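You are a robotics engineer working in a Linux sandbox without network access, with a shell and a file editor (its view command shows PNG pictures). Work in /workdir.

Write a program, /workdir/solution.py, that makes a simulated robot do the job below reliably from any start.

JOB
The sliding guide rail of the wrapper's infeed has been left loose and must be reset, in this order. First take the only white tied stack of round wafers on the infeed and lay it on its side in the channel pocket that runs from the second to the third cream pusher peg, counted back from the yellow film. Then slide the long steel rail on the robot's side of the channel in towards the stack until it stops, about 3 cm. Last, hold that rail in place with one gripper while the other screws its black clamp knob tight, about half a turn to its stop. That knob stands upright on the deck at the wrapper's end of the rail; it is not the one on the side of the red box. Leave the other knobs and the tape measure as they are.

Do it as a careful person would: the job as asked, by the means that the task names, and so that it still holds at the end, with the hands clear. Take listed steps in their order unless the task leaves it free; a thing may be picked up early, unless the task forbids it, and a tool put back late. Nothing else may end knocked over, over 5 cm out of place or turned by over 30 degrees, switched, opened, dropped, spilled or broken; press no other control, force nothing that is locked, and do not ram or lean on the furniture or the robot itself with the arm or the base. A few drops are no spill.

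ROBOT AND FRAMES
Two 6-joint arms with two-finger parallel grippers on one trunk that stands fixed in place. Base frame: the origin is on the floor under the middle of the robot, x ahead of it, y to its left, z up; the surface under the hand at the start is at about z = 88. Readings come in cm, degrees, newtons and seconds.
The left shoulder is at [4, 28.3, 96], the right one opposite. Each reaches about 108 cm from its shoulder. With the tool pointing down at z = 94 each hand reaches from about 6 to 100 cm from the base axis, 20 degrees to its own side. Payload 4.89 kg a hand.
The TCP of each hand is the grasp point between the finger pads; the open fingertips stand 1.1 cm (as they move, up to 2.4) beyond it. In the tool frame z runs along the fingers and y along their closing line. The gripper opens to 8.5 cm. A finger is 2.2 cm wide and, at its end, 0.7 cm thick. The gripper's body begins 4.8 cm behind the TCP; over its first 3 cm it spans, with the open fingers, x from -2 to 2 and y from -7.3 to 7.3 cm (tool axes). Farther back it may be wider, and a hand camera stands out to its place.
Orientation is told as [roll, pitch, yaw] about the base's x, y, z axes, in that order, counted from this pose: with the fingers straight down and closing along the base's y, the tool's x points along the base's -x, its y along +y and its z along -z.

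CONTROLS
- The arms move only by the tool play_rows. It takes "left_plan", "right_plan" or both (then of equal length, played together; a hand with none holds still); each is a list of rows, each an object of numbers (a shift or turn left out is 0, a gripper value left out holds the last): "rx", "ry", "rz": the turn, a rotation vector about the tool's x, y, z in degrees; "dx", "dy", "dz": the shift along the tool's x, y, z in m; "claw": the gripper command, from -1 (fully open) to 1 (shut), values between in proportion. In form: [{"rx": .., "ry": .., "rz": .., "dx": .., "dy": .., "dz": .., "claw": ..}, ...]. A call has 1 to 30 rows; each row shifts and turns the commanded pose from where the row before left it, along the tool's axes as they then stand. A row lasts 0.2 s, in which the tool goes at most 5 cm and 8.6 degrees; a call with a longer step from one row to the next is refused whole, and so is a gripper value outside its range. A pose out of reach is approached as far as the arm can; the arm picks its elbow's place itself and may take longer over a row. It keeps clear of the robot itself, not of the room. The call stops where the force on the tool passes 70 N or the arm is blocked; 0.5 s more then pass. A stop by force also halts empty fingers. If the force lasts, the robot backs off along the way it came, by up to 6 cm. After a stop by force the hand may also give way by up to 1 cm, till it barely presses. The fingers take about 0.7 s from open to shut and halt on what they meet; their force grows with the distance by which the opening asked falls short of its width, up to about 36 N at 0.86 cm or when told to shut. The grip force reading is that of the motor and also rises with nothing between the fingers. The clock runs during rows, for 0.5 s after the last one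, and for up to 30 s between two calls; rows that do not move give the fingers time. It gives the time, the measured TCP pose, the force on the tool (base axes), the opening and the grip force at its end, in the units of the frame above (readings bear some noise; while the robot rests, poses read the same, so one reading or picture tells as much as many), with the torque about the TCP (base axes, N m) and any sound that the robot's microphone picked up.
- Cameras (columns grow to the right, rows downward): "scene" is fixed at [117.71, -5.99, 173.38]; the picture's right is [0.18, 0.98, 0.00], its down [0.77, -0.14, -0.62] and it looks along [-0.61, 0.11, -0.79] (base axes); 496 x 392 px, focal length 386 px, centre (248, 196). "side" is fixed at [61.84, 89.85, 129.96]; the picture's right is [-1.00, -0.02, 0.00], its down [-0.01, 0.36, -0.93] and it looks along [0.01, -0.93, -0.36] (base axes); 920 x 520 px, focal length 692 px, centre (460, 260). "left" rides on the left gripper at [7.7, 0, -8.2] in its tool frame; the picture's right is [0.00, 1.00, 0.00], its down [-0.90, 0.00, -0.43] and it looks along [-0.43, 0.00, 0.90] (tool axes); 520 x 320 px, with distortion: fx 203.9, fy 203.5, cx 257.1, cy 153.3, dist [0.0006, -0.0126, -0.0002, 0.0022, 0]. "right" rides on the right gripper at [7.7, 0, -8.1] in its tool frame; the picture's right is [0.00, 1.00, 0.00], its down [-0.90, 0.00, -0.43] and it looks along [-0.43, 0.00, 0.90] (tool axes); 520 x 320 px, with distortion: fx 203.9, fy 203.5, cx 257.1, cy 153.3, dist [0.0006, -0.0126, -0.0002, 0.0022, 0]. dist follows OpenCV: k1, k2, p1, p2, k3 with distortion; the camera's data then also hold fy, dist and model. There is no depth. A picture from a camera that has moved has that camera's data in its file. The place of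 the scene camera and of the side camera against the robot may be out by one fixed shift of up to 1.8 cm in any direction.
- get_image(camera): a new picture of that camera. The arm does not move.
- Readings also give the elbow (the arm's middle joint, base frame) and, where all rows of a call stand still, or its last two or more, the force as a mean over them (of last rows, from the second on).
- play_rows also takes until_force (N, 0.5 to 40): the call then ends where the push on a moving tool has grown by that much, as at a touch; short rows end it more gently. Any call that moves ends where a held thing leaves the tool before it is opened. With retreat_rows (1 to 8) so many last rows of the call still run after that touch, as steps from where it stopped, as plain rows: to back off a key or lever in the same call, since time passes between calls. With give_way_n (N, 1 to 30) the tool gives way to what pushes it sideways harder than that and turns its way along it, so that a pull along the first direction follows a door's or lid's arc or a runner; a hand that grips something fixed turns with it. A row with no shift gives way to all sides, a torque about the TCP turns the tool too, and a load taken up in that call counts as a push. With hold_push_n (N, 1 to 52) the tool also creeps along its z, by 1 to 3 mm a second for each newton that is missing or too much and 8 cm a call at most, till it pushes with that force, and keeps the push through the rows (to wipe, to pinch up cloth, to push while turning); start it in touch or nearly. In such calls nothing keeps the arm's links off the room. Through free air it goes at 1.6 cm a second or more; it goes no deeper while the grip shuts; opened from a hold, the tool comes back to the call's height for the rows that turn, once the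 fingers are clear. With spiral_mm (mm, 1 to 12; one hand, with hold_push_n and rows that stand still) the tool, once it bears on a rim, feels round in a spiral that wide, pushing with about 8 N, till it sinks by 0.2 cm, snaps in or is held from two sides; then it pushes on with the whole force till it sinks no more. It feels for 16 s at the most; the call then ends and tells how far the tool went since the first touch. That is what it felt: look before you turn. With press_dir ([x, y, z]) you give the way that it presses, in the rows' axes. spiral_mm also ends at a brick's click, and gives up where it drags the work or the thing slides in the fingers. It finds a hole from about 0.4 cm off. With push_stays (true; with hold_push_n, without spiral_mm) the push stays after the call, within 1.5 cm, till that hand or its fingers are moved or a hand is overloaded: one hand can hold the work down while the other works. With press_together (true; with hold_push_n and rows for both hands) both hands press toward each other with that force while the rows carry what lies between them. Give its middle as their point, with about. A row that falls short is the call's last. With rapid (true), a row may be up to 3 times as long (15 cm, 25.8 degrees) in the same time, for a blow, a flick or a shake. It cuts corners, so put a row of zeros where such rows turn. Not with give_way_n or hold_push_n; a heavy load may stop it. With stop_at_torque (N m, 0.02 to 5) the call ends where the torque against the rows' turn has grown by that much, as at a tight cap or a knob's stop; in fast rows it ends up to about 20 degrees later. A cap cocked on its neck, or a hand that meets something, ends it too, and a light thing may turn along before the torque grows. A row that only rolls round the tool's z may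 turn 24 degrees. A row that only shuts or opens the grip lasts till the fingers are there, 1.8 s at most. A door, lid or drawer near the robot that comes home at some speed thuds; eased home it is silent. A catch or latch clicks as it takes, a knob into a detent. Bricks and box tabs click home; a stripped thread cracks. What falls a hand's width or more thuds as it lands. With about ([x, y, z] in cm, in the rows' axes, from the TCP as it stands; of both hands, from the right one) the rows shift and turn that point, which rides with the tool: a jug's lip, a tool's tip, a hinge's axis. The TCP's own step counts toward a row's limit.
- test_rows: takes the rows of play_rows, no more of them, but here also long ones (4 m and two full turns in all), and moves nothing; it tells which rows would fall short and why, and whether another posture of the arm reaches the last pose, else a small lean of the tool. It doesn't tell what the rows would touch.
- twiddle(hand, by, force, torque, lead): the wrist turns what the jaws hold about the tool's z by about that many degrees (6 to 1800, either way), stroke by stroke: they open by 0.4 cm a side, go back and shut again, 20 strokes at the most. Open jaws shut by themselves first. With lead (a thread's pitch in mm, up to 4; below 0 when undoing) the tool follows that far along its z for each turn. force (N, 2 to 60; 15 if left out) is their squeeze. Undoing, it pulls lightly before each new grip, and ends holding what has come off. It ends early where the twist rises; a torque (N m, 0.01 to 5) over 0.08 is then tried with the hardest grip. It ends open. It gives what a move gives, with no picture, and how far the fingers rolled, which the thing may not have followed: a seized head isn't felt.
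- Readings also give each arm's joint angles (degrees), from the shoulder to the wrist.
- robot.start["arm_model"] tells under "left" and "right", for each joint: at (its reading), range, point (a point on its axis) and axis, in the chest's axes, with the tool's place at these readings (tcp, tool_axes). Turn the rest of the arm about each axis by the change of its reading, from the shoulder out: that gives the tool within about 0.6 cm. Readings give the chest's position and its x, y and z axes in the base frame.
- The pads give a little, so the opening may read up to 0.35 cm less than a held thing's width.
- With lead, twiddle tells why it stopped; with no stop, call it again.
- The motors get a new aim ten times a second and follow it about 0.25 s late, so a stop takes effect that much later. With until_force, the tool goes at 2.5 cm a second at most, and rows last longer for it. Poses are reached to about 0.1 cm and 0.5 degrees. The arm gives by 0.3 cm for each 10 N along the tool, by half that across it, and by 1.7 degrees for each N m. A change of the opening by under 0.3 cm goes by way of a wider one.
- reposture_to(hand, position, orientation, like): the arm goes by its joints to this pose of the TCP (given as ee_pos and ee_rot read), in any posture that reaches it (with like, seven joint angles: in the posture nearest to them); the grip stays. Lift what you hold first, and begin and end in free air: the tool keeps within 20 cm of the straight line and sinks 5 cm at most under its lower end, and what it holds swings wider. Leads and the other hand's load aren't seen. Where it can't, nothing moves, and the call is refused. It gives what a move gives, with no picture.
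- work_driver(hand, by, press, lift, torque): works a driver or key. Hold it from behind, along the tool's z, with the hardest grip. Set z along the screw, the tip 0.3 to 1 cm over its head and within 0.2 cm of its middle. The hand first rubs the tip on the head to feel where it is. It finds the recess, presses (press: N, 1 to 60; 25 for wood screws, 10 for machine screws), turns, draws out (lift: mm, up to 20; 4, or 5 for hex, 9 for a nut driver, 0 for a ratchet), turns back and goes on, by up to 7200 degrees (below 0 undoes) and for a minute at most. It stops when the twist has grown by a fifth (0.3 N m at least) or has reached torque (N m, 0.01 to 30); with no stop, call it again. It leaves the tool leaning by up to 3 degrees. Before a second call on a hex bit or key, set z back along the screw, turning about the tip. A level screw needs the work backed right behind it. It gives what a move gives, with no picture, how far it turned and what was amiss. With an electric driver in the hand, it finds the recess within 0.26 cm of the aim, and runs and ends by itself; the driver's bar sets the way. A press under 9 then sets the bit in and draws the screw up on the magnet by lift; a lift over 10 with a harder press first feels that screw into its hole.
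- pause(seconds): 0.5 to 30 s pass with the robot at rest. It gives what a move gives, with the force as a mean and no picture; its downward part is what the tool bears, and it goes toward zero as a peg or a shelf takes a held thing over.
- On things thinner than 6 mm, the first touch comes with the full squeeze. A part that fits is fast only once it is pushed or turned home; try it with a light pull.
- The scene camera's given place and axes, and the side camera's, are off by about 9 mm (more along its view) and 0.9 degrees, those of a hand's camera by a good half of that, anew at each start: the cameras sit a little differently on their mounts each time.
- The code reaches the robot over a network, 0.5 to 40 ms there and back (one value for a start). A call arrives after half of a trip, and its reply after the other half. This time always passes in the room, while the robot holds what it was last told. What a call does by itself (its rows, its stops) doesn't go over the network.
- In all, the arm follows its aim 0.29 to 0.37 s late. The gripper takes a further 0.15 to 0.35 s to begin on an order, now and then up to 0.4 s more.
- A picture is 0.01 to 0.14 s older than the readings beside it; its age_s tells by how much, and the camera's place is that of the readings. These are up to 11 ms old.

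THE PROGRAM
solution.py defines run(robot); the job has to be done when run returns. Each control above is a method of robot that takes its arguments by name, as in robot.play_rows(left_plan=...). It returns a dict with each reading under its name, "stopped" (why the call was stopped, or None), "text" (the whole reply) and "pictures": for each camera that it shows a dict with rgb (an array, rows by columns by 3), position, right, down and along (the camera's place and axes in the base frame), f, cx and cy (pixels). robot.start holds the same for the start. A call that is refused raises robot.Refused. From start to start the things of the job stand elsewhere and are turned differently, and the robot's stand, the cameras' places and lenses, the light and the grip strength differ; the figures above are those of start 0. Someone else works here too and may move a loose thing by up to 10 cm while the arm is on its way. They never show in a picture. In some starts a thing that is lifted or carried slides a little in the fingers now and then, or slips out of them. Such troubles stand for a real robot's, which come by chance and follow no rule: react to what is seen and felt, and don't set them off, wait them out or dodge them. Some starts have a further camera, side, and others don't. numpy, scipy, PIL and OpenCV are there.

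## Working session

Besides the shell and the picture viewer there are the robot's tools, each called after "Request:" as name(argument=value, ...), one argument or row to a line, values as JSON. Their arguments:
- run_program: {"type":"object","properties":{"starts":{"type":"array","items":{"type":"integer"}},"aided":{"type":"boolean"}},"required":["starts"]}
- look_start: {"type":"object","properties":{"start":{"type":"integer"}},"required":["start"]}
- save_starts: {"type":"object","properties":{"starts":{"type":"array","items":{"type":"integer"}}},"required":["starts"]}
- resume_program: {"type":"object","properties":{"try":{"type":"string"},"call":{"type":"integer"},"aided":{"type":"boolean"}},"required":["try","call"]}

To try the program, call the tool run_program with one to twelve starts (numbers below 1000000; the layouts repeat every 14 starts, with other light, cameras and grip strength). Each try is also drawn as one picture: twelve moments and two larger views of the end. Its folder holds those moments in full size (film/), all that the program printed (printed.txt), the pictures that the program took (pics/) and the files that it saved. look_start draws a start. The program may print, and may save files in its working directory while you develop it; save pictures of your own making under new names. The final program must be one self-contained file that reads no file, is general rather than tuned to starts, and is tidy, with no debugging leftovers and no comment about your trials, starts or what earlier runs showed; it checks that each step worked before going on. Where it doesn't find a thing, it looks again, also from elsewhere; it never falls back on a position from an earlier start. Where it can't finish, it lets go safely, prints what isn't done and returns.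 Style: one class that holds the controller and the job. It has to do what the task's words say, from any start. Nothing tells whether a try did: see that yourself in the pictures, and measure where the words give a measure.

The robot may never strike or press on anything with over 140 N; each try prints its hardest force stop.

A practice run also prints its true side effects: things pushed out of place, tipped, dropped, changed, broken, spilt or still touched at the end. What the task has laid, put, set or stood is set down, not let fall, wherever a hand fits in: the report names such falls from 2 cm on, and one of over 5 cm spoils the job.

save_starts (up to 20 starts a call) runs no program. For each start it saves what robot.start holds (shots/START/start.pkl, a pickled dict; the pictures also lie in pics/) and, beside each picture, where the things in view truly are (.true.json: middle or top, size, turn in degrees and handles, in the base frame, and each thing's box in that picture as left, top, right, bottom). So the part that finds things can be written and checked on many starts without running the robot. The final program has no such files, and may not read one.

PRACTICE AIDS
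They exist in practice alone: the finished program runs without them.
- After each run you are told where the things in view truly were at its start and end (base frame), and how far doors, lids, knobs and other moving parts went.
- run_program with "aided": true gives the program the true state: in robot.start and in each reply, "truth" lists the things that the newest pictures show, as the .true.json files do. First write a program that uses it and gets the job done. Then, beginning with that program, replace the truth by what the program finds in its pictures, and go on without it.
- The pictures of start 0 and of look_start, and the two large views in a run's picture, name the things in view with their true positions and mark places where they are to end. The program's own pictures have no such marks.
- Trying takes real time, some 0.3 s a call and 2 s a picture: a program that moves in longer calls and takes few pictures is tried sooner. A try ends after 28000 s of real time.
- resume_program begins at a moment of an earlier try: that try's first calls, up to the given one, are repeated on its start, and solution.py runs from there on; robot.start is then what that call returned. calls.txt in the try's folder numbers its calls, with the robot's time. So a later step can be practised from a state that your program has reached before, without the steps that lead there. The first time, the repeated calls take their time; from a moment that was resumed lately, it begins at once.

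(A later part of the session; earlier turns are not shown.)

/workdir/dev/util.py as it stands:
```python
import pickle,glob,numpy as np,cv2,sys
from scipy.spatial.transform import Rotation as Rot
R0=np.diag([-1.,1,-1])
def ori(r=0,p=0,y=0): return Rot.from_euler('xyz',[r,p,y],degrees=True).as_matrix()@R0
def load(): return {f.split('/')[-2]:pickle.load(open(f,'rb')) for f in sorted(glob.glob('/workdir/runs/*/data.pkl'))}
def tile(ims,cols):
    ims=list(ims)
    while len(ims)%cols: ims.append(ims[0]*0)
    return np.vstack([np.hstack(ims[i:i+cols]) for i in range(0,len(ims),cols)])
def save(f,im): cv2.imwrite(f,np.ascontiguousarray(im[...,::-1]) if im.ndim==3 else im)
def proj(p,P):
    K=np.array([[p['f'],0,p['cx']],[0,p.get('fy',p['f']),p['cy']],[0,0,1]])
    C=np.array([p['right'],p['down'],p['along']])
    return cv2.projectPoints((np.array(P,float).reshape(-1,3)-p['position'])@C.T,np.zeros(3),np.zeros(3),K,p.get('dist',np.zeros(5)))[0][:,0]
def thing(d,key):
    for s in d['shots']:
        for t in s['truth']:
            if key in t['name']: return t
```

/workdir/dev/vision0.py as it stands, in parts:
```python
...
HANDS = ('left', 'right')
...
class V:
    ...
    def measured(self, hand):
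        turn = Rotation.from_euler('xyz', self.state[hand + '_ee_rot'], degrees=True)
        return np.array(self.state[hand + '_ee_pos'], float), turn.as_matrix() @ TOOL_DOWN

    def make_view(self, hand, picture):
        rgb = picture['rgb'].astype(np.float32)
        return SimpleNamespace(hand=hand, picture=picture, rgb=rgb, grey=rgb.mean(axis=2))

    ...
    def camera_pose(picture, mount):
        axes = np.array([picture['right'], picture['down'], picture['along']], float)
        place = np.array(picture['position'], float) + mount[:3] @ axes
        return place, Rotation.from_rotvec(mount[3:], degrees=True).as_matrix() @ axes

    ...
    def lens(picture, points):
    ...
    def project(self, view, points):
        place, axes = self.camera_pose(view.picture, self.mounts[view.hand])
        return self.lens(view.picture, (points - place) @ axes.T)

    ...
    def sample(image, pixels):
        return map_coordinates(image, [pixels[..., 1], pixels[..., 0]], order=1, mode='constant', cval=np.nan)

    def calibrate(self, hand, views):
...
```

View /tmp/a.png

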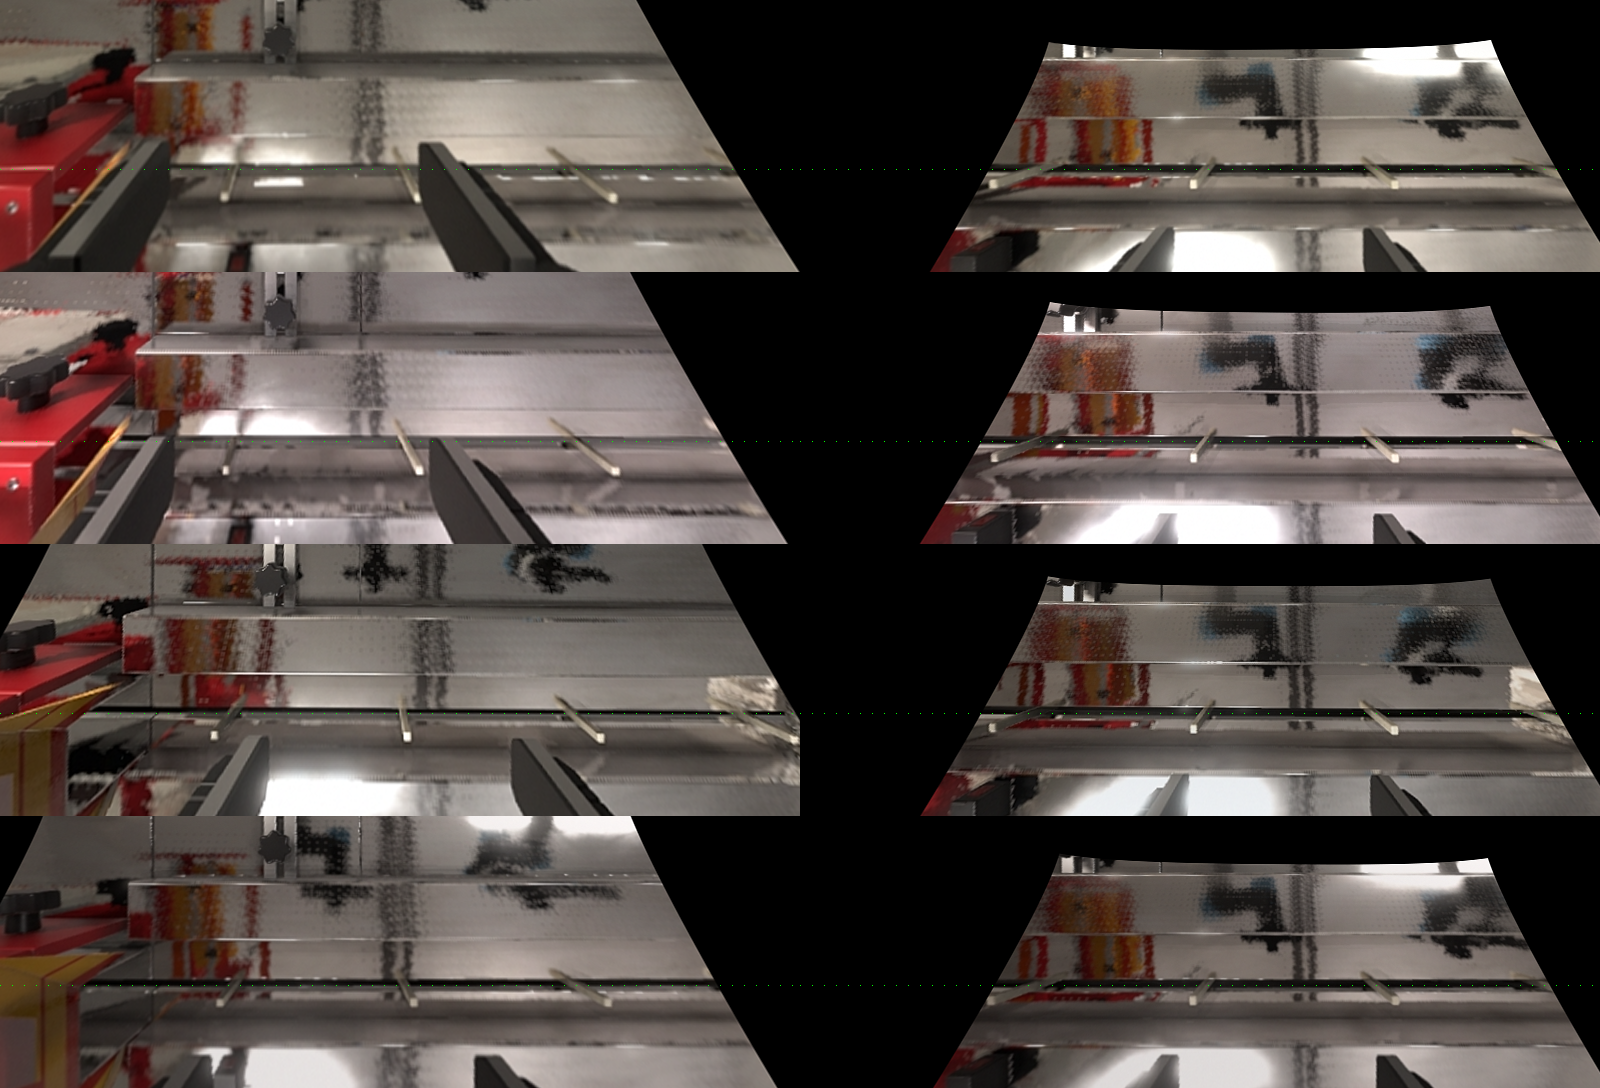

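```bash
cd /workdir; cat > dev/vision1.py <<'E'
from vision0 import *

DECK_Z = 88.0
RAIL_WIDTH, RAIL_HEIGHT = 6.5, 4.5
SLOT_HALF = 0.7
PEG_PITCH, PEG_HEIGHT = 21.5, 3.8
KNOB_HEIGHT, KNOB_LOBES = 3.6, 7
STACK_RADIUS, STACK_HALF = 3.7, 4.5
UP = np.array([0.0, 0.0, 1.0])


def grid(*ranges):
    return np.stack(np.meshgrid(*ranges, indexing='ij'), -1)


def steps(low, high, step):
    return np.arange(low, high + step / 2, step)


def unit(vectors):
    return vectors / (np.linalg.norm(vectors, axis=-1, keepdims=True) + 1e-9)


def mean(values, axis, least=0.0):
    seen = np.isfinite(values)
    count = seen.sum(axis)
    total = np.where(seen, values, 0).sum(axis)
    return np.where(seen.mean(axis) > least, total / np.maximum(count, 1), np.nan)


class W(V):
    origin, axes = np.array([0, 0, DECK_Z]), np.eye(3)

    def to_base(self, points):
        return self.origin + np.asarray(points, float) @ self.axes.T

    def to_deck(self, points):
        return (np.asarray(points, float) - self.origin) @ self.axes

    def prepare(self, view):
        """Feature maps; NaN where the gripper is."""
        hand = view.hand
        level = np.log(view.grey + 10)
        fine = cv2.GaussianBlur(level, (0, 0), 0.6) - cv2.GaussianBlur(level, (0, 0), 2.5)
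        slope = cv2.Sobel(fine, -1, 1, 0, scale=0.125) + 1j * cv2.Sobel(fine, -1, 0, 1, scale=0.125)
        blur = lambda image: cv2.GaussianBlur(np.ascontiguousarray(image, np.float32), (0, 0), 1.2)
        ribs = (blur((slope ** 2).real) + 1j * blur((slope ** 2).imag)) / (blur(abs(slope) ** 2) + 0.012 ** 2)
        colour = np.log(view.rgb + 10)
        free = np.where(self.hidden[hand], np.nan, 1).astype(np.float32)
        view.level, view.ribs = level * free, ribs * free
        view.cream = (colour[..., 1] - 0.25 * colour[..., 0] - 0.75 * colour[..., 2]) * free
        view.eye = self.camera_pose(view.picture, self.mounts[hand])[0]
        return view

    def gripper_mask(self, hand):
        picture = self.state['pictures'][hand]
        tcp, tool = self.measured(hand)
        place, axes = self.camera_pose(picture, self.mounts[hand])
        mask = np.zeros(picture['rgb'].shape[:2], np.uint8)
        parts = [[(x, side * y, z) for x in (-1.1, 1.1) for y, z in part] for side in (1, -1)
                 for part in (((4.1, 0.9), (5.2, 0.9), (5.7, 0.2), (5.9, -3.2), (4.1, -3.2)),
                              ((4.4, -2.9), (7.8, -3.3), (7.8, -6.0), (2.2, -6.0)),
                              ((0, -4.7), (2.6, -4.7), (3.5, -6.0), (0, -6.0)))]
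        for part in parts:
            pixels = self.lens(picture, (tcp + np.array(part) * [1.3, 1, 1] @ tool.T - place) @ axes.T)
            cv2.fillConvexPoly(mask, cv2.convexHull(pixels.round().astype(np.int32)), 1)
        return cv2.dilate(mask, np.ones((7, 7), np.uint8)) > 0

    def pixels(self, view, points):
        return self.project(view, self.to_base(points))

    def read(self, view, layer, points):
        return self.sample(getattr(view, layer), self.pixels(view, points))

    def find_slot(self, views, reach, angles, span):
        """Dark slot."""
        best = None
        xs, ys = steps(*reach, 0.1), steps(*span, 1.0)
        for angle in angles:
            points = grid(xs, ys, [0.0])[:, :, 0] @ Rotation.from_euler('z', angle, degrees=True).as_matrix().T
            votes = []
            for view in views:
                level = self.read(view, 'level', points)
                step = np.minimum(level[:-24] - level[6:-18], level[24:] - level[6:-18] + 0.2)
                votes.append(step.clip(-0.2, 0.9))
            score = np.nan_to_num(mean(np.hstack(votes), 1, 0.15))
            if best is None or score.max() > best[0]:
                edge = mean(np.hstack([np.diff(self.read(v, 'level', points[score.argmax():][:8]), axis=0) for v in views]), 1)
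                weight = np.maximum(0.5 * np.nanmin(edge) - np.nan_to_num(edge), 0) + 1e-9
                x = xs[score.argmax()] + 0.05 + 0.1 * weight @ np.arange(7) / weight.sum()
                best = score.max(), x + SLOT_HALF, angle
        return best

    def set_frame(self, x, angle):
        turn = Rotation.from_euler('z', angle, degrees=True).as_matrix()
        self.origin, self.axes = self.to_base(turn @ [x, 0, 0]), self.axes @ turn

    def peg_score(self, views, feet):
        body = feet[..., None, :] + np.linspace(0.25, 1, 6)[:, None] * UP * PEG_HEIGHT
        scores = []
        for view in views:
            side = unit(np.cross(UP, feet - self.to_deck(view.eye)))[..., None, :] * 0.95
            cream = [self.read(view, 'cream', body + k * side) for k in (0, 1, -1)]
            tint = ((cream[0] - np.maximum(cream[1], cream[2])) / 0.06).clip(-1, 1)
            top = body[..., -1:, :]
            inner = self.read(view, 'level', top + grid([-0.25, 0.25], [-0.15, 0.15], [0]).reshape(-1, 3))
            outer = self.read(view, 'level', top + [[0.9, 0, 0], [0, 0.7, 0], [0, -0.7, 0], [-0.9, 0, 0]])
            shine = ((inner.mean(-1)[..., None] - outer) / 0.4).clip(-1, 1)
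            scores.append(0.6 * tint.mean(-1) + 0.4 * shine.mean(-1))
        return mean(np.array(scores), 0)

    def find_rail(self, views, span):
        xs = steps(-16.5, -2.5, 0.05)
        points = grid(xs, steps(*span, 1.0), [RAIL_HEIGHT])[:, :, 0]
        edges = []
        for view in views:
            level = self.read(view, 'level', points)
            edges.append(np.minimum(abs(level[4:] - level[:-4]), 0.15))
        edge = np.nan_to_num(mean(np.hstack(edges), 1))
        edge = np.convolve(edge, np.hanning(9) / 4, 'same')
        width = round(RAIL_WIDTH / 0.05)
        score = np.sqrt(edge[width:] * edge[:-width])
        return xs[2 + width + score.argmax()], score.max() / np.median(score), edge

    def knob_score(self, views, poses):
        """poses: x, y, phase."""
        around = np.linspace(0, 2 * np.pi, 6 * KNOB_LOBES, endpoint=False)
        radius = 1.77 + 0.15 * np.cos(KNOB_LOBES * around)
        normal = around + np.arctan2(0.15 * KNOB_LOBES * np.sin(KNOB_LOBES * around), radius)
        phase = np.radians(poses[..., 2:3])
        centre = np.concatenate([poses[..., :2], np.full_like(phase, KNOB_HEIGHT)], -1)[..., None, :]
        ray = lambda angle: np.stack([np.cos(angle + phase), np.sin(angle + phase), 0 * (angle + phase)], -1)
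        rim, out = centre + radius[:, None] * ray(around), 0.14 * ray(normal)
        scores = []
        for view in views:
            edge = self.read(view, 'level', rim + out) - self.read(view, 'level', rim - out)
            face = self.read(view, 'level', centre + np.where(np.arange(len(around)) % 3, 1.25, 0.5)[:, None] * ray(around))
            rough = np.minimum(abs(face - face.mean(-1, keepdims=True)) / 0.3, 1)
            scores.append(np.tanh(edge / 0.25).mean(-1) - rough.mean(-1))
        return mean(np.array(scores), 0)

    def stack_score(self, views, poses):
        """poses: x, y, z, yaw, pitch."""
        yaw, pitch = np.radians(poses[..., 3]), np.radians(poses[..., 4])
        axis = np.stack([np.cos(yaw) * np.cos(pitch), np.sin(yaw) * np.cos(pitch), np.sin(pitch)], -1)[..., None, None, :]
        centre = poses[..., None, None, :3]
        length = np.r_[-1.2, np.linspace(-0.9, 0.9, 9), 1.2][:, None, None] * STACK_HALF
        sweep = np.radians(np.linspace(-56, 56, 5))[:, None]
        scores = []
        for view in views:
            sight = self.to_deck(view.eye) - centre
            side = unit(np.cross(axis, sight))
            front = np.cross(side, axis)
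            skin = self.pixels(view, centre + length * axis + STACK_RADIUS * (np.cos(sweep) * front + np.sin(sweep) * side))
            tangent = unit(np.gradient(skin, axis=-2)) @ [1, 1j]
            across = -tangent.conj() ** 2
            ribs = (self.sample(view.ribs, skin) * across).real
            graze = STACK_RADIUS / (sight * front).sum(-1, keepdims=True)
            outward = graze * front + np.sqrt(1 - np.minimum(graze, 1) ** 2) * side * np.array([[-1], [1]])
            inner, outer, beyond = (self.pixels(view, centre + length[1:-1] * axis + (STACK_RADIUS + k) * outward)
                                    for k in (-0.3, 0.2, 0.8))
            beside = (self.sample(view.ribs, beyond) * across[..., 1:-1, 2:3]).real
            edge = np.tanh((self.sample(view.level, inner) - self.sample(view.level, outer)) / 0.25)
            scores.append(mean(ribs[..., 1:-1, :], (-1, -2), 0.7) - 0.4 * mean(ribs[..., [0, -1], :].clip(0), (-1, -2))
                          - 0.6 * mean(beside.clip(0), (-1, -2)) + 0.3 * mean(edge, (-1, -2)))
        return mean(np.array(scores), 0)

    @staticmethod
    def climb(score, start, spans, rounds=4):
        best, spans = np.array(start, float), np.array(spans, float)
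        for _ in range(rounds):
            trials = best + grid(*[np.linspace(-s, s, 5 if s else 1) for s in spans]).reshape(-1, len(spans))
            values = np.nan_to_num(score(trials), nan=-1.0)
            best, spans = trials[values.argmax()], spans / 2
        return best, values.max()
E
cat > /tmp/t.py <<'E'
sys_path=__import__('sys').path.insert(0,'/workdir/dev')
from util import *
from vision1 import *
import time
np.set_printoptions(precision=2,suppress=True,linewidth=200)
D=load(); out=[]
for name,d in list(D.items()):
  v=W(d['start']); views={(s['cam'],s['tag']):v.make_view(s['cam'],s['pic']) for s in d['shots']}
  for h in HANDS: v.calibrate(h,[views[h,t] for t in 'ABC']+[v.make_view(h,d['start']['pictures'][h])])
  v.hidden={h:v.gripper_mask(h) for h in HANDS}
  for w in views.values(): v.prepare(w)
  k=np.array(thing(d,'head clamp')['centre']); xc=thing(d,'pocket')['top'][0]; st=thing(d,'stack')
  g=lambda *a:[views[{'l':'left','r':'right'}[x[0]],x[1]] for x in a]
  t0=time.time()
  s,x,a=v.find_slot(g('lA','lB','rA','rB'),(55,100),steps(-10,10,1),(-45,55)); v.set_frame(x,a); e0=v.origin[0]-xc
  s2,x,a2=v.find_slot(g('lC','rC','rA'),(-3,4),steps(-1,1,0.1),(-45,55)); v.set_frame(x,a2)
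  print(name,'slot %.2f %.2f %.1f | %.2f %.2f %.2f'%(s,e0,a,s2,v.origin[0]-xc,a+a2),end=' ')
  ys=steps(-70,60,0.1); sc=v.peg_score(g('lC','rC','rA','rB','lA','lB'),grid([0],ys,[0])[0,:,0])
  pk=[np.nanmax(sc[abs(ys-(k[1]+y))<0.6]) for y in (-6,15.5,37,58.5)]
  m=np.abs((ys-k[1]+6+10.75)%21.5-10.75)>2
  print('pegs',np.array(pk),'other %.2f'%np.nanmax(sc[m&(ys>k[1]-12)]),end=' ')
  for vs in (g('lC','rC','rA','rB','lA','lB'),g('rC','rA','rB'),g('lC','lA','lB')):
    b,_=v.climb(lambda t:mean(v.peg_score(vs,t[:,None]+np.arange(5)[:,None]*[0,21.5,0]),1),[0,k[1]-6,0],[.6,.6,1],5); print(v.to_base(b)-[xc,k[1]-6,88],end=' ')
  r=v.find_rail(g('lC','rC'),(-30,40)); print('rail %.2f %.1f'%(r[0]+v.origin[0]-xc,r[1]))
  G=grid(steps(-22,-13,.25),steps(-60,-10,.25),steps(0,51,12.86)).reshape(-1,3); sc=np.nan_to_num(v.knob_score(g('rA','rB'),G),nan=-1)
  b=G[sc.argmax()]; far=np.linalg.norm(G[:,:2]-b[:2],axis=1)>2
  print('    knob',v.to_base([*b[:2],0])[:2]-k[:2],'%.2f/%.2f'%(sc.max(),sc[far].max()),end=' ')
  for w in ('rD','rE'):
    b2,s=v.climb(lambda t:v.knob_score(g(w),t),b,[.4,.4,20],5); print(v.to_base([*b2[:2],0])[:2]-k[:2],'%.1f %.2f'%(b2[2],s),end=' ')
  t1=time.time()
  G=grid(steps(-4.5,1.5,1.5),steps(-35,60,1.5),[3.7],steps(0,165,15),[0]).reshape(-1,5); 
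  for vs in (g('lA','lB','rA','rB'),g('lC','rC')):
    sc=np.nan_to_num(v.stack_score(vs,G),nan=-1); b=G[sc.argmax()]; far=np.linalg.norm(G[:,:2]-b[:2],axis=1)>7
    print('stack',v.to_base(b[:3])[:2]-st['centre'][:2],'%.2f/%.2f'%(sc.max(),sc[far].max()),end=' ')
  for w in (['lC'],['lD'],['lC','lD']):
    b2,s=v.climb(lambda t:v.stack_score(g(*w),t),b,[1.2,1.2,0,12,0],5); print(v.to_base(b2[:3])[:2]-st['centre'][:2],'%.1f %.2f'%((b2[3]-st['yaw']+90)%180-90,s),end=' ')
  print('%.1f %.1f'%(t1-t0,time.time()-t1))
E
time python3 /tmp/t.py
```

```text
006_start1 slot 0.46 0.06 0.0 | 0.62 0.10 -0.00 pegs [0.56 0.55 0.63 0.69] other 0.34 [ 0.1   0.15 -0.09] [ 0.01 -0.06  0.03] [ 0.19  0.28 -0.22] rail -6.85 2.6
    knob [0.05 0.  ] 0.11/0.04 [ 0.01 -0.02] 28.9 0.28 [-0.07 -0.08] 29.6 0.26 stack [1.7 1.7] 0.52/0.23 stack [0.2 0.2] 0.65/0.32 [0.13 0.09] -4.4 0.71 [0.43 0.54] 1.2 0.65 [0.28 0.16] -2.1 0.63 6.6 2.0
006_start2 slot 0.45 -0.09 0.0 | 0.65 0.05 -0.00 pegs [0.4  0.71 0.73 0.77] other 0.22 [ 0.02  0.11 -0.16] [ 0.09  0.11 -0.19] [-0.08  0.11 -0.09] rail -6.90 2.8
    knob [  2.5  -16.75] 0.31/0.18 [  2.63 -16.29] 0.1 -0.10 [  1.73 -17.52] -13.0 -1.00 stack [ 1.95 -0.4 ] 0.30/0.29 stack [ 0.45 -0.4 ] 0.33/0.31 [1.05 0.16] 20.1 0.38 [ 0.64 -0.14] 11.5 0.43 [ 0.68 -0.14] 11.5 0.38 6.5 2.0
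006_start3 slot 0.52 -0.04 0.0 | 0.63 0.04 -0.10 pegs [0.48 0.79 0.82 0.79] other 0.56 [-0.02  0.02 -0.28] [ 0.1   0.15 -0.12] [-0.07  0.06 -0.09] rail -6.86 2.1
    knob [0.18 0.28] 0.13/0.11 [ 0.   -0.06] 29.5 0.40 [-0.02 -0.2 ] 27.6 0.64 stack [0.01 2.2 ] 0.45/0.23 stack [0.  0.7] 0.60/0.36 [ 0.19 -0.12] 1.1 0.83 [0.04 0.06] 1.5 0.62 [0.04 0.03] 2.2 0.71 6.2 1.9
006_start4 slot 0.61 0.04 0.0 | 0.72 0.11 0.10 pegs [0.62 0.66 0.49 0.63] other 0.26 [ 0.15 -0.09 -0.22] [ 0.3  -0.24 -0.22] [ 0.1   0.06 -0.25] rail -6.94 2.6
    knob [  3.41 -17.52] 0.37/0.14 [  3.49 -17.86] 43.8 -0.38 [  2.64 -18.3 ] -13.0 -1.00 stack [ 0.42 28.  ] 0.22/0.22 stack [1.95 8.5 ] 0.37/0.35 [1.73 8.5 ] 3.0 0.46 [1.73 8.54] -5.2 0.32 [1.73 8.5 ] 3.0 0.46 5.4 2.0
006_start5 slot 0.62 -0.12 0.0 | 0.71 0.04 -0.20 pegs [0.59 0.55 0.46 0.55] other 0.10 [-0.06 -0.   -0.22] [-0.08 -0.15 -0.19] [-0.25  0.21 -0.22] rail -6.91 2.2
    knob [-0.16  0.31] 0.13/0.12 [ 0.04 -0.  ] 32.6 0.40 [ 0.1  -0.25] 28.8 0.73 stack [ 0.61 -0.4 ] 0.29/0.19 stack [0.64 8.6 ] 0.31/0.30 [0.9 8. ] 0.0 0.40 [1.2  8.18] 7.1 0.38 [1.13 8.19] 4.9 0.37 6.6 2.1
006_start6 slot 0.68 0.09 0.0 | 0.74 0.11 -0.20 pegs [0.47 0.67 0.66 0.69] other 0.19 [ 0.01  0.11 -0.16] [ 0.12  0.07 -0.22] [-0.16  0.13 -0.16] rail -6.89 2.4
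    knob [ -0.13 -14.94] 0.11/0.09 [ -0.62 -14.89] -12.1 -0.11 [ -0.91 -15.71] -25.9 -1.00 stack [-4.23  9.92] 0.27/0.26 stack [ 0.23 -0.6 ] 0.53/0.40 [0.08 0.04] 1.9 0.80 [-0.11 -0.3 ] -5.6 0.67 [0.01 0.04] 1.1 0.67 6.1 2.1
006_start7 slot 0.77 -0.01 0.0 | 0.76 -0.04 -0.00 pegs [0.74 0.64 0.55 0.66] other 0.11 [ 0.07  0.15 -0.31] [ 0.05  0.02 -0.09] [ 0.05  0.34 -0.25] rail -6.94 2.5
    knob [-0.09  0.25] 0.24/0.10 [-0.06  0.02] 32.3 0.42 [ 0.02 -0.31] 28.6 0.36 stack [-0.04  0.9 ] 0.53/0.22 stack [-0.04 -0.6 ] 0.49/0.35 [0.14 0.11] 3.0 0.68 [-0.34 -0.23] -7.1 0.67 [-0.34 -0.07] -8.6 0.61 6.8 1.9
real	1m8.523s
user	0m56.608s
sys	0m8.720s
```

```bash
cd /workdir && cat dev/base.py && cat dev/util.py && cat dev/vision0.py
```

```text
import pickle
import numpy as np
import cv2
from scipy.spatial.transform import Rotation as Rot

R0 = np.diag([-1.0, 1.0, -1.0])


def ori(roll=0, pitch=0, yaw=0):
    return Rot.from_euler('xyz', [roll, pitch, yaw], degrees=True).as_matrix() @ R0


class Dev:
    def __init__(self, robot):
        self.robot = robot
        self.s = robot.start
        self.n = 0
        self.cmd = {h: self.meas(h) for h in ('left', 'right')}

    def pose(self, h):
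        return self.cmd[h]

    def meas(self, h):
        return np.array(self.s[h + '_ee_pos'], float), ori(*self.s[h + '_ee_rot'])

    def rows(self, h, p, R, n, claw=None):
        p0, Ra = self.pose(h)
        rv = Rot.from_matrix(Ra.T @ R).as_rotvec() / n
        out = []
        for i in range(n):
            Ri = Ra @ Rot.from_rotvec(rv * i).as_matrix()
            d = Ri.T @ (np.array(p) - p0) / n / 100
            r = dict(zip(('dx', 'dy', 'dz', 'rx', 'ry', 'rz'), map(float, list(d) + list(np.degrees(rv)))))
            if claw is not None:
                r['claw'] = claw
            out.append(r)
        return out

    def go(self, step=4.0, turn=8.0, claw=None, opts={}, **t):
        n = 1
        for h, (p, R) in t.items():
            p0, Ra = self.pose(h)
            n = max(n, int(np.ceil(np.linalg.norm(np.array(p) - p0) / step)),
                    int(np.ceil(np.degrees(Rot.from_matrix(Ra.T @ R).magnitude()) / turn)))
        plans = {h + '_plan': self.rows(h, p, R, n, claw) for h, (p, R) in t.items()}
        for i in range(0, n, 30):
            self.s = self.robot.play_rows(**{k: v[i:i + 30] for k, v in plans.items()}, **opts)
            if self.s['stopped']:
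                break
        for h in t:
            self.cmd[h] = self.meas(h) if self.s['stopped'] else (np.array(t[h][0], float), t[h][1])
            print(h, 'aim', np.round(t[h][0], 2), 'got', self.s[h + '_ee_pos'], self.s[h + '_ee_rot'], 'F', self.s[h + '_contact_force'], 'w', self.s[h + '_grip_width'], 't', self.s['clock'], self.s['stopped'])
        return self.s

    def claw(self, h, c):
        self.s = self.robot.play_rows(**{h + '_plan': [{'claw': c}]})
        print(h, 'claw', c, self.s[h + '_grip_width'], self.s[h + '_gripper_force'], self.s[h + '_contact_force'], self.s[h + '_ee_pos'])
        return self.s

    def shot(self, cam, name=None):
        r = self.robot.get_image(camera=cam)
        self.n += 1
        pickle.dump(r, open('%s_%02d_%s.pkl' % (name or 'shot', self.n, cam), 'wb'))
        return r

import pickle,glob,numpy as np,cv2,sys
from scipy.spatial.transform import Rotation as Rot
R0=np.diag([-1.,1,-1])
def ori(r=0,p=0,y=0): return Rot.from_euler('xyz',[r,p,y],degrees=True).as_matrix()@R0
def load(): return {f.split('/')[-2]:pickle.load(open(f,'rb')) for f in sorted(glob.glob('/workdir/runs/*/data.pkl'))}
def tile(ims,cols):
    ims=list(ims)
    while len(ims)%cols: ims.append(ims[0]*0)
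    return np.vstack([np.hstack(ims[i:i+cols]) for i in range(0,len(ims),cols)])
def save(f,im): cv2.imwrite(f,np.ascontiguousarray(im[...,::-1]) if im.ndim==3 else im)
def proj(p,P):
    K=np.array([[p['f'],0,p['cx']],[0,p.get('fy',p['f']),p['cy']],[0,0,1]])
    C=np.array([p['right'],p['down'],p['along']])
    return cv2.projectPoints((np.array(P,float).reshape(-1,3)-p['position'])@C.T,np.zeros(3),np.zeros(3),K,p.get('dist',np.zeros(5)))[0][:,0]
def thing(d,key):
    for s in d['shots']:
        for t in s['truth']:
            if key in t['name']: return t
import numpy as np
import cv2
from types import SimpleNamespace
from scipy.optimize import least_squares, minimize
from scipy.ndimage import map_coordinates
from scipy.spatial.transform import Rotation

HANDS = ('left', 'right')
TOOL_DOWN = np.diag([-1.0, 1.0, -1.0])
PAD_OUTLINE = (((1.065, 0.50, 0.82), (1.065, 0.10, 0.82), 4),
               ((0.80, -0.134, 0.82), (-0.70, -0.134, 0.82), 8),
               ((-1.017, -0.043, 0.32), (-1.017, -0.043, -2.48), 14),
               ((1.065, 0.647, 0.22), (1.065, 0.647, 0.67), 4))


class V:
    def __init__(self, start):
        self.state = start
        self.mounts = {hand: np.zeros(6) for hand in HANDS}

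    def measured(self, hand):
        turn = Rotation.from_euler('xyz', self.state[hand + '_ee_rot'], degrees=True)
        return np.array(self.state[hand + '_ee_pos'], float), turn.as_matrix() @ TOOL_DOWN

    def make_view(self, hand, picture):
        rgb = picture['rgb'].astype(np.float32)
        return SimpleNamespace(hand=hand, picture=picture, rgb=rgb, grey=rgb.mean(axis=2))

    @staticmethod
    def camera_pose(picture, mount):
        axes = np.array([picture['right'], picture['down'], picture['along']], float)
        place = np.array(picture['position'], float) + mount[:3] @ axes
        return place, Rotation.from_rotvec(mount[3:], degrees=True).as_matrix() @ axes

    @staticmethod
    def lens(picture, points):
        depth = np.maximum(points[..., 2], 1e-3)
        x, y = points[..., 0] / depth, points[..., 1] / depth
        k1, k2, p1, p2, k3 = picture.get('dist', np.zeros(5))
        r2 = np.minimum(x * x + y * y, 3.0)
        gain = 1 + r2 * (k1 + r2 * (k2 + r2 * k3))
        u = x * gain + 2 * p1 * x * y + p2 * (r2 + 2 * x * x)
        v = y * gain + 2 * p2 * x * y + p1 * (r2 + 2 * y * y)
        return np.stack([picture['cx'] + picture['f'] * u, picture['cy'] + picture.get('fy', picture['f']) * v], -1)

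    def project(self, view, points):
        place, axes = self.camera_pose(view.picture, self.mounts[view.hand])
        return self.lens(view.picture, (points - place) @ axes.T)

    @staticmethod
    def sample(image, pixels):
        return map_coordinates(image, [pixels[..., 1], pixels[..., 0]], order=1, mode='constant', cval=np.nan)

    def calibrate(self, hand, views):
        picture = self.state['pictures'][hand]
        tcp, tool = self.measured(hand)
        half = self.state[hand + '_grip_width'] / 2
        points, ahead = [], []
        for first, last, count in PAD_OUTLINE:
            for side in (1, -1):
                edge = (np.linspace(first, last, count) + [0, half, 0]) * [1, side, 1]
                points.append(edge)
                ahead.append(edge + 0.01 * side * (edge[-1] - edge[0]))
        points, ahead = (tcp + np.vstack(p) @ tool.T for p in (points, ahead))

        def outline(mount):
            place, axes = self.camera_pose(picture, mount)
            pixels = self.lens(picture, (points - place) @ axes.T)
            along = self.lens(picture, (ahead - place) @ axes.T) - pixels
            return pixels, along[:, ::-1] * [-1, 1] / np.linalg.norm(along, axis=1, keepdims=True)

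        grey = cv2.GaussianBlur(np.max([view.grey for view in views], axis=0), (0, 0), 0.7)
        place, axes = self.camera_pose(picture, np.zeros(6))
        across, deep = np.arange(-1.2, 1.21, 0.1), np.arange(-2.6, 2.61, 0.2)
        shifts = np.stack(np.meshgrid(across, across, deep), -1).reshape(-1, 1, 3)
        pixels, normals = self.lens(picture, (points - place) @ axes.T - shifts), outline(np.zeros(6))[1]
        level = np.log(grey + 20)
        contrast = self.sample(level, pixels + 2 * normals) - self.sample(level, pixels - 2 * normals)
        contrast = np.nan_to_num(contrast).clip(-0.4, 0.4).mean(axis=1)
        mount = np.r_[shifts[contrast.argmax(), 0], 0, 0, 0]
        offsets = np.arange(-3, 3.01, 0.1)
        spread = np.array([0.3, 0.3, 0.7, 0.3, 0.3, 0.3])
        for _ in range(2):
            pixels, normals = outline(mount)
            step = 0.7 * normals[:, None]
            probes = pixels[:, None] + offsets[:, None] * normals[:, None]
            rise = np.nan_to_num(self.sample(grey, probes + step) - self.sample(grey, probes - step))
            weight = np.maximum(rise - 0.6 * rise.max(axis=1, keepdims=True), 0) + 1e-9
            edges = pixels + normals * (weight @ offsets / weight.sum(axis=1))[:, None]
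            mount = least_squares(lambda m: np.r_[((outline(m)[0] - edges) * normals).sum(axis=1) / 0.8, m / spread],
                                  mount, loss='soft_l1').x
        self.mounts[hand] = mount
        return contrast.max()
```

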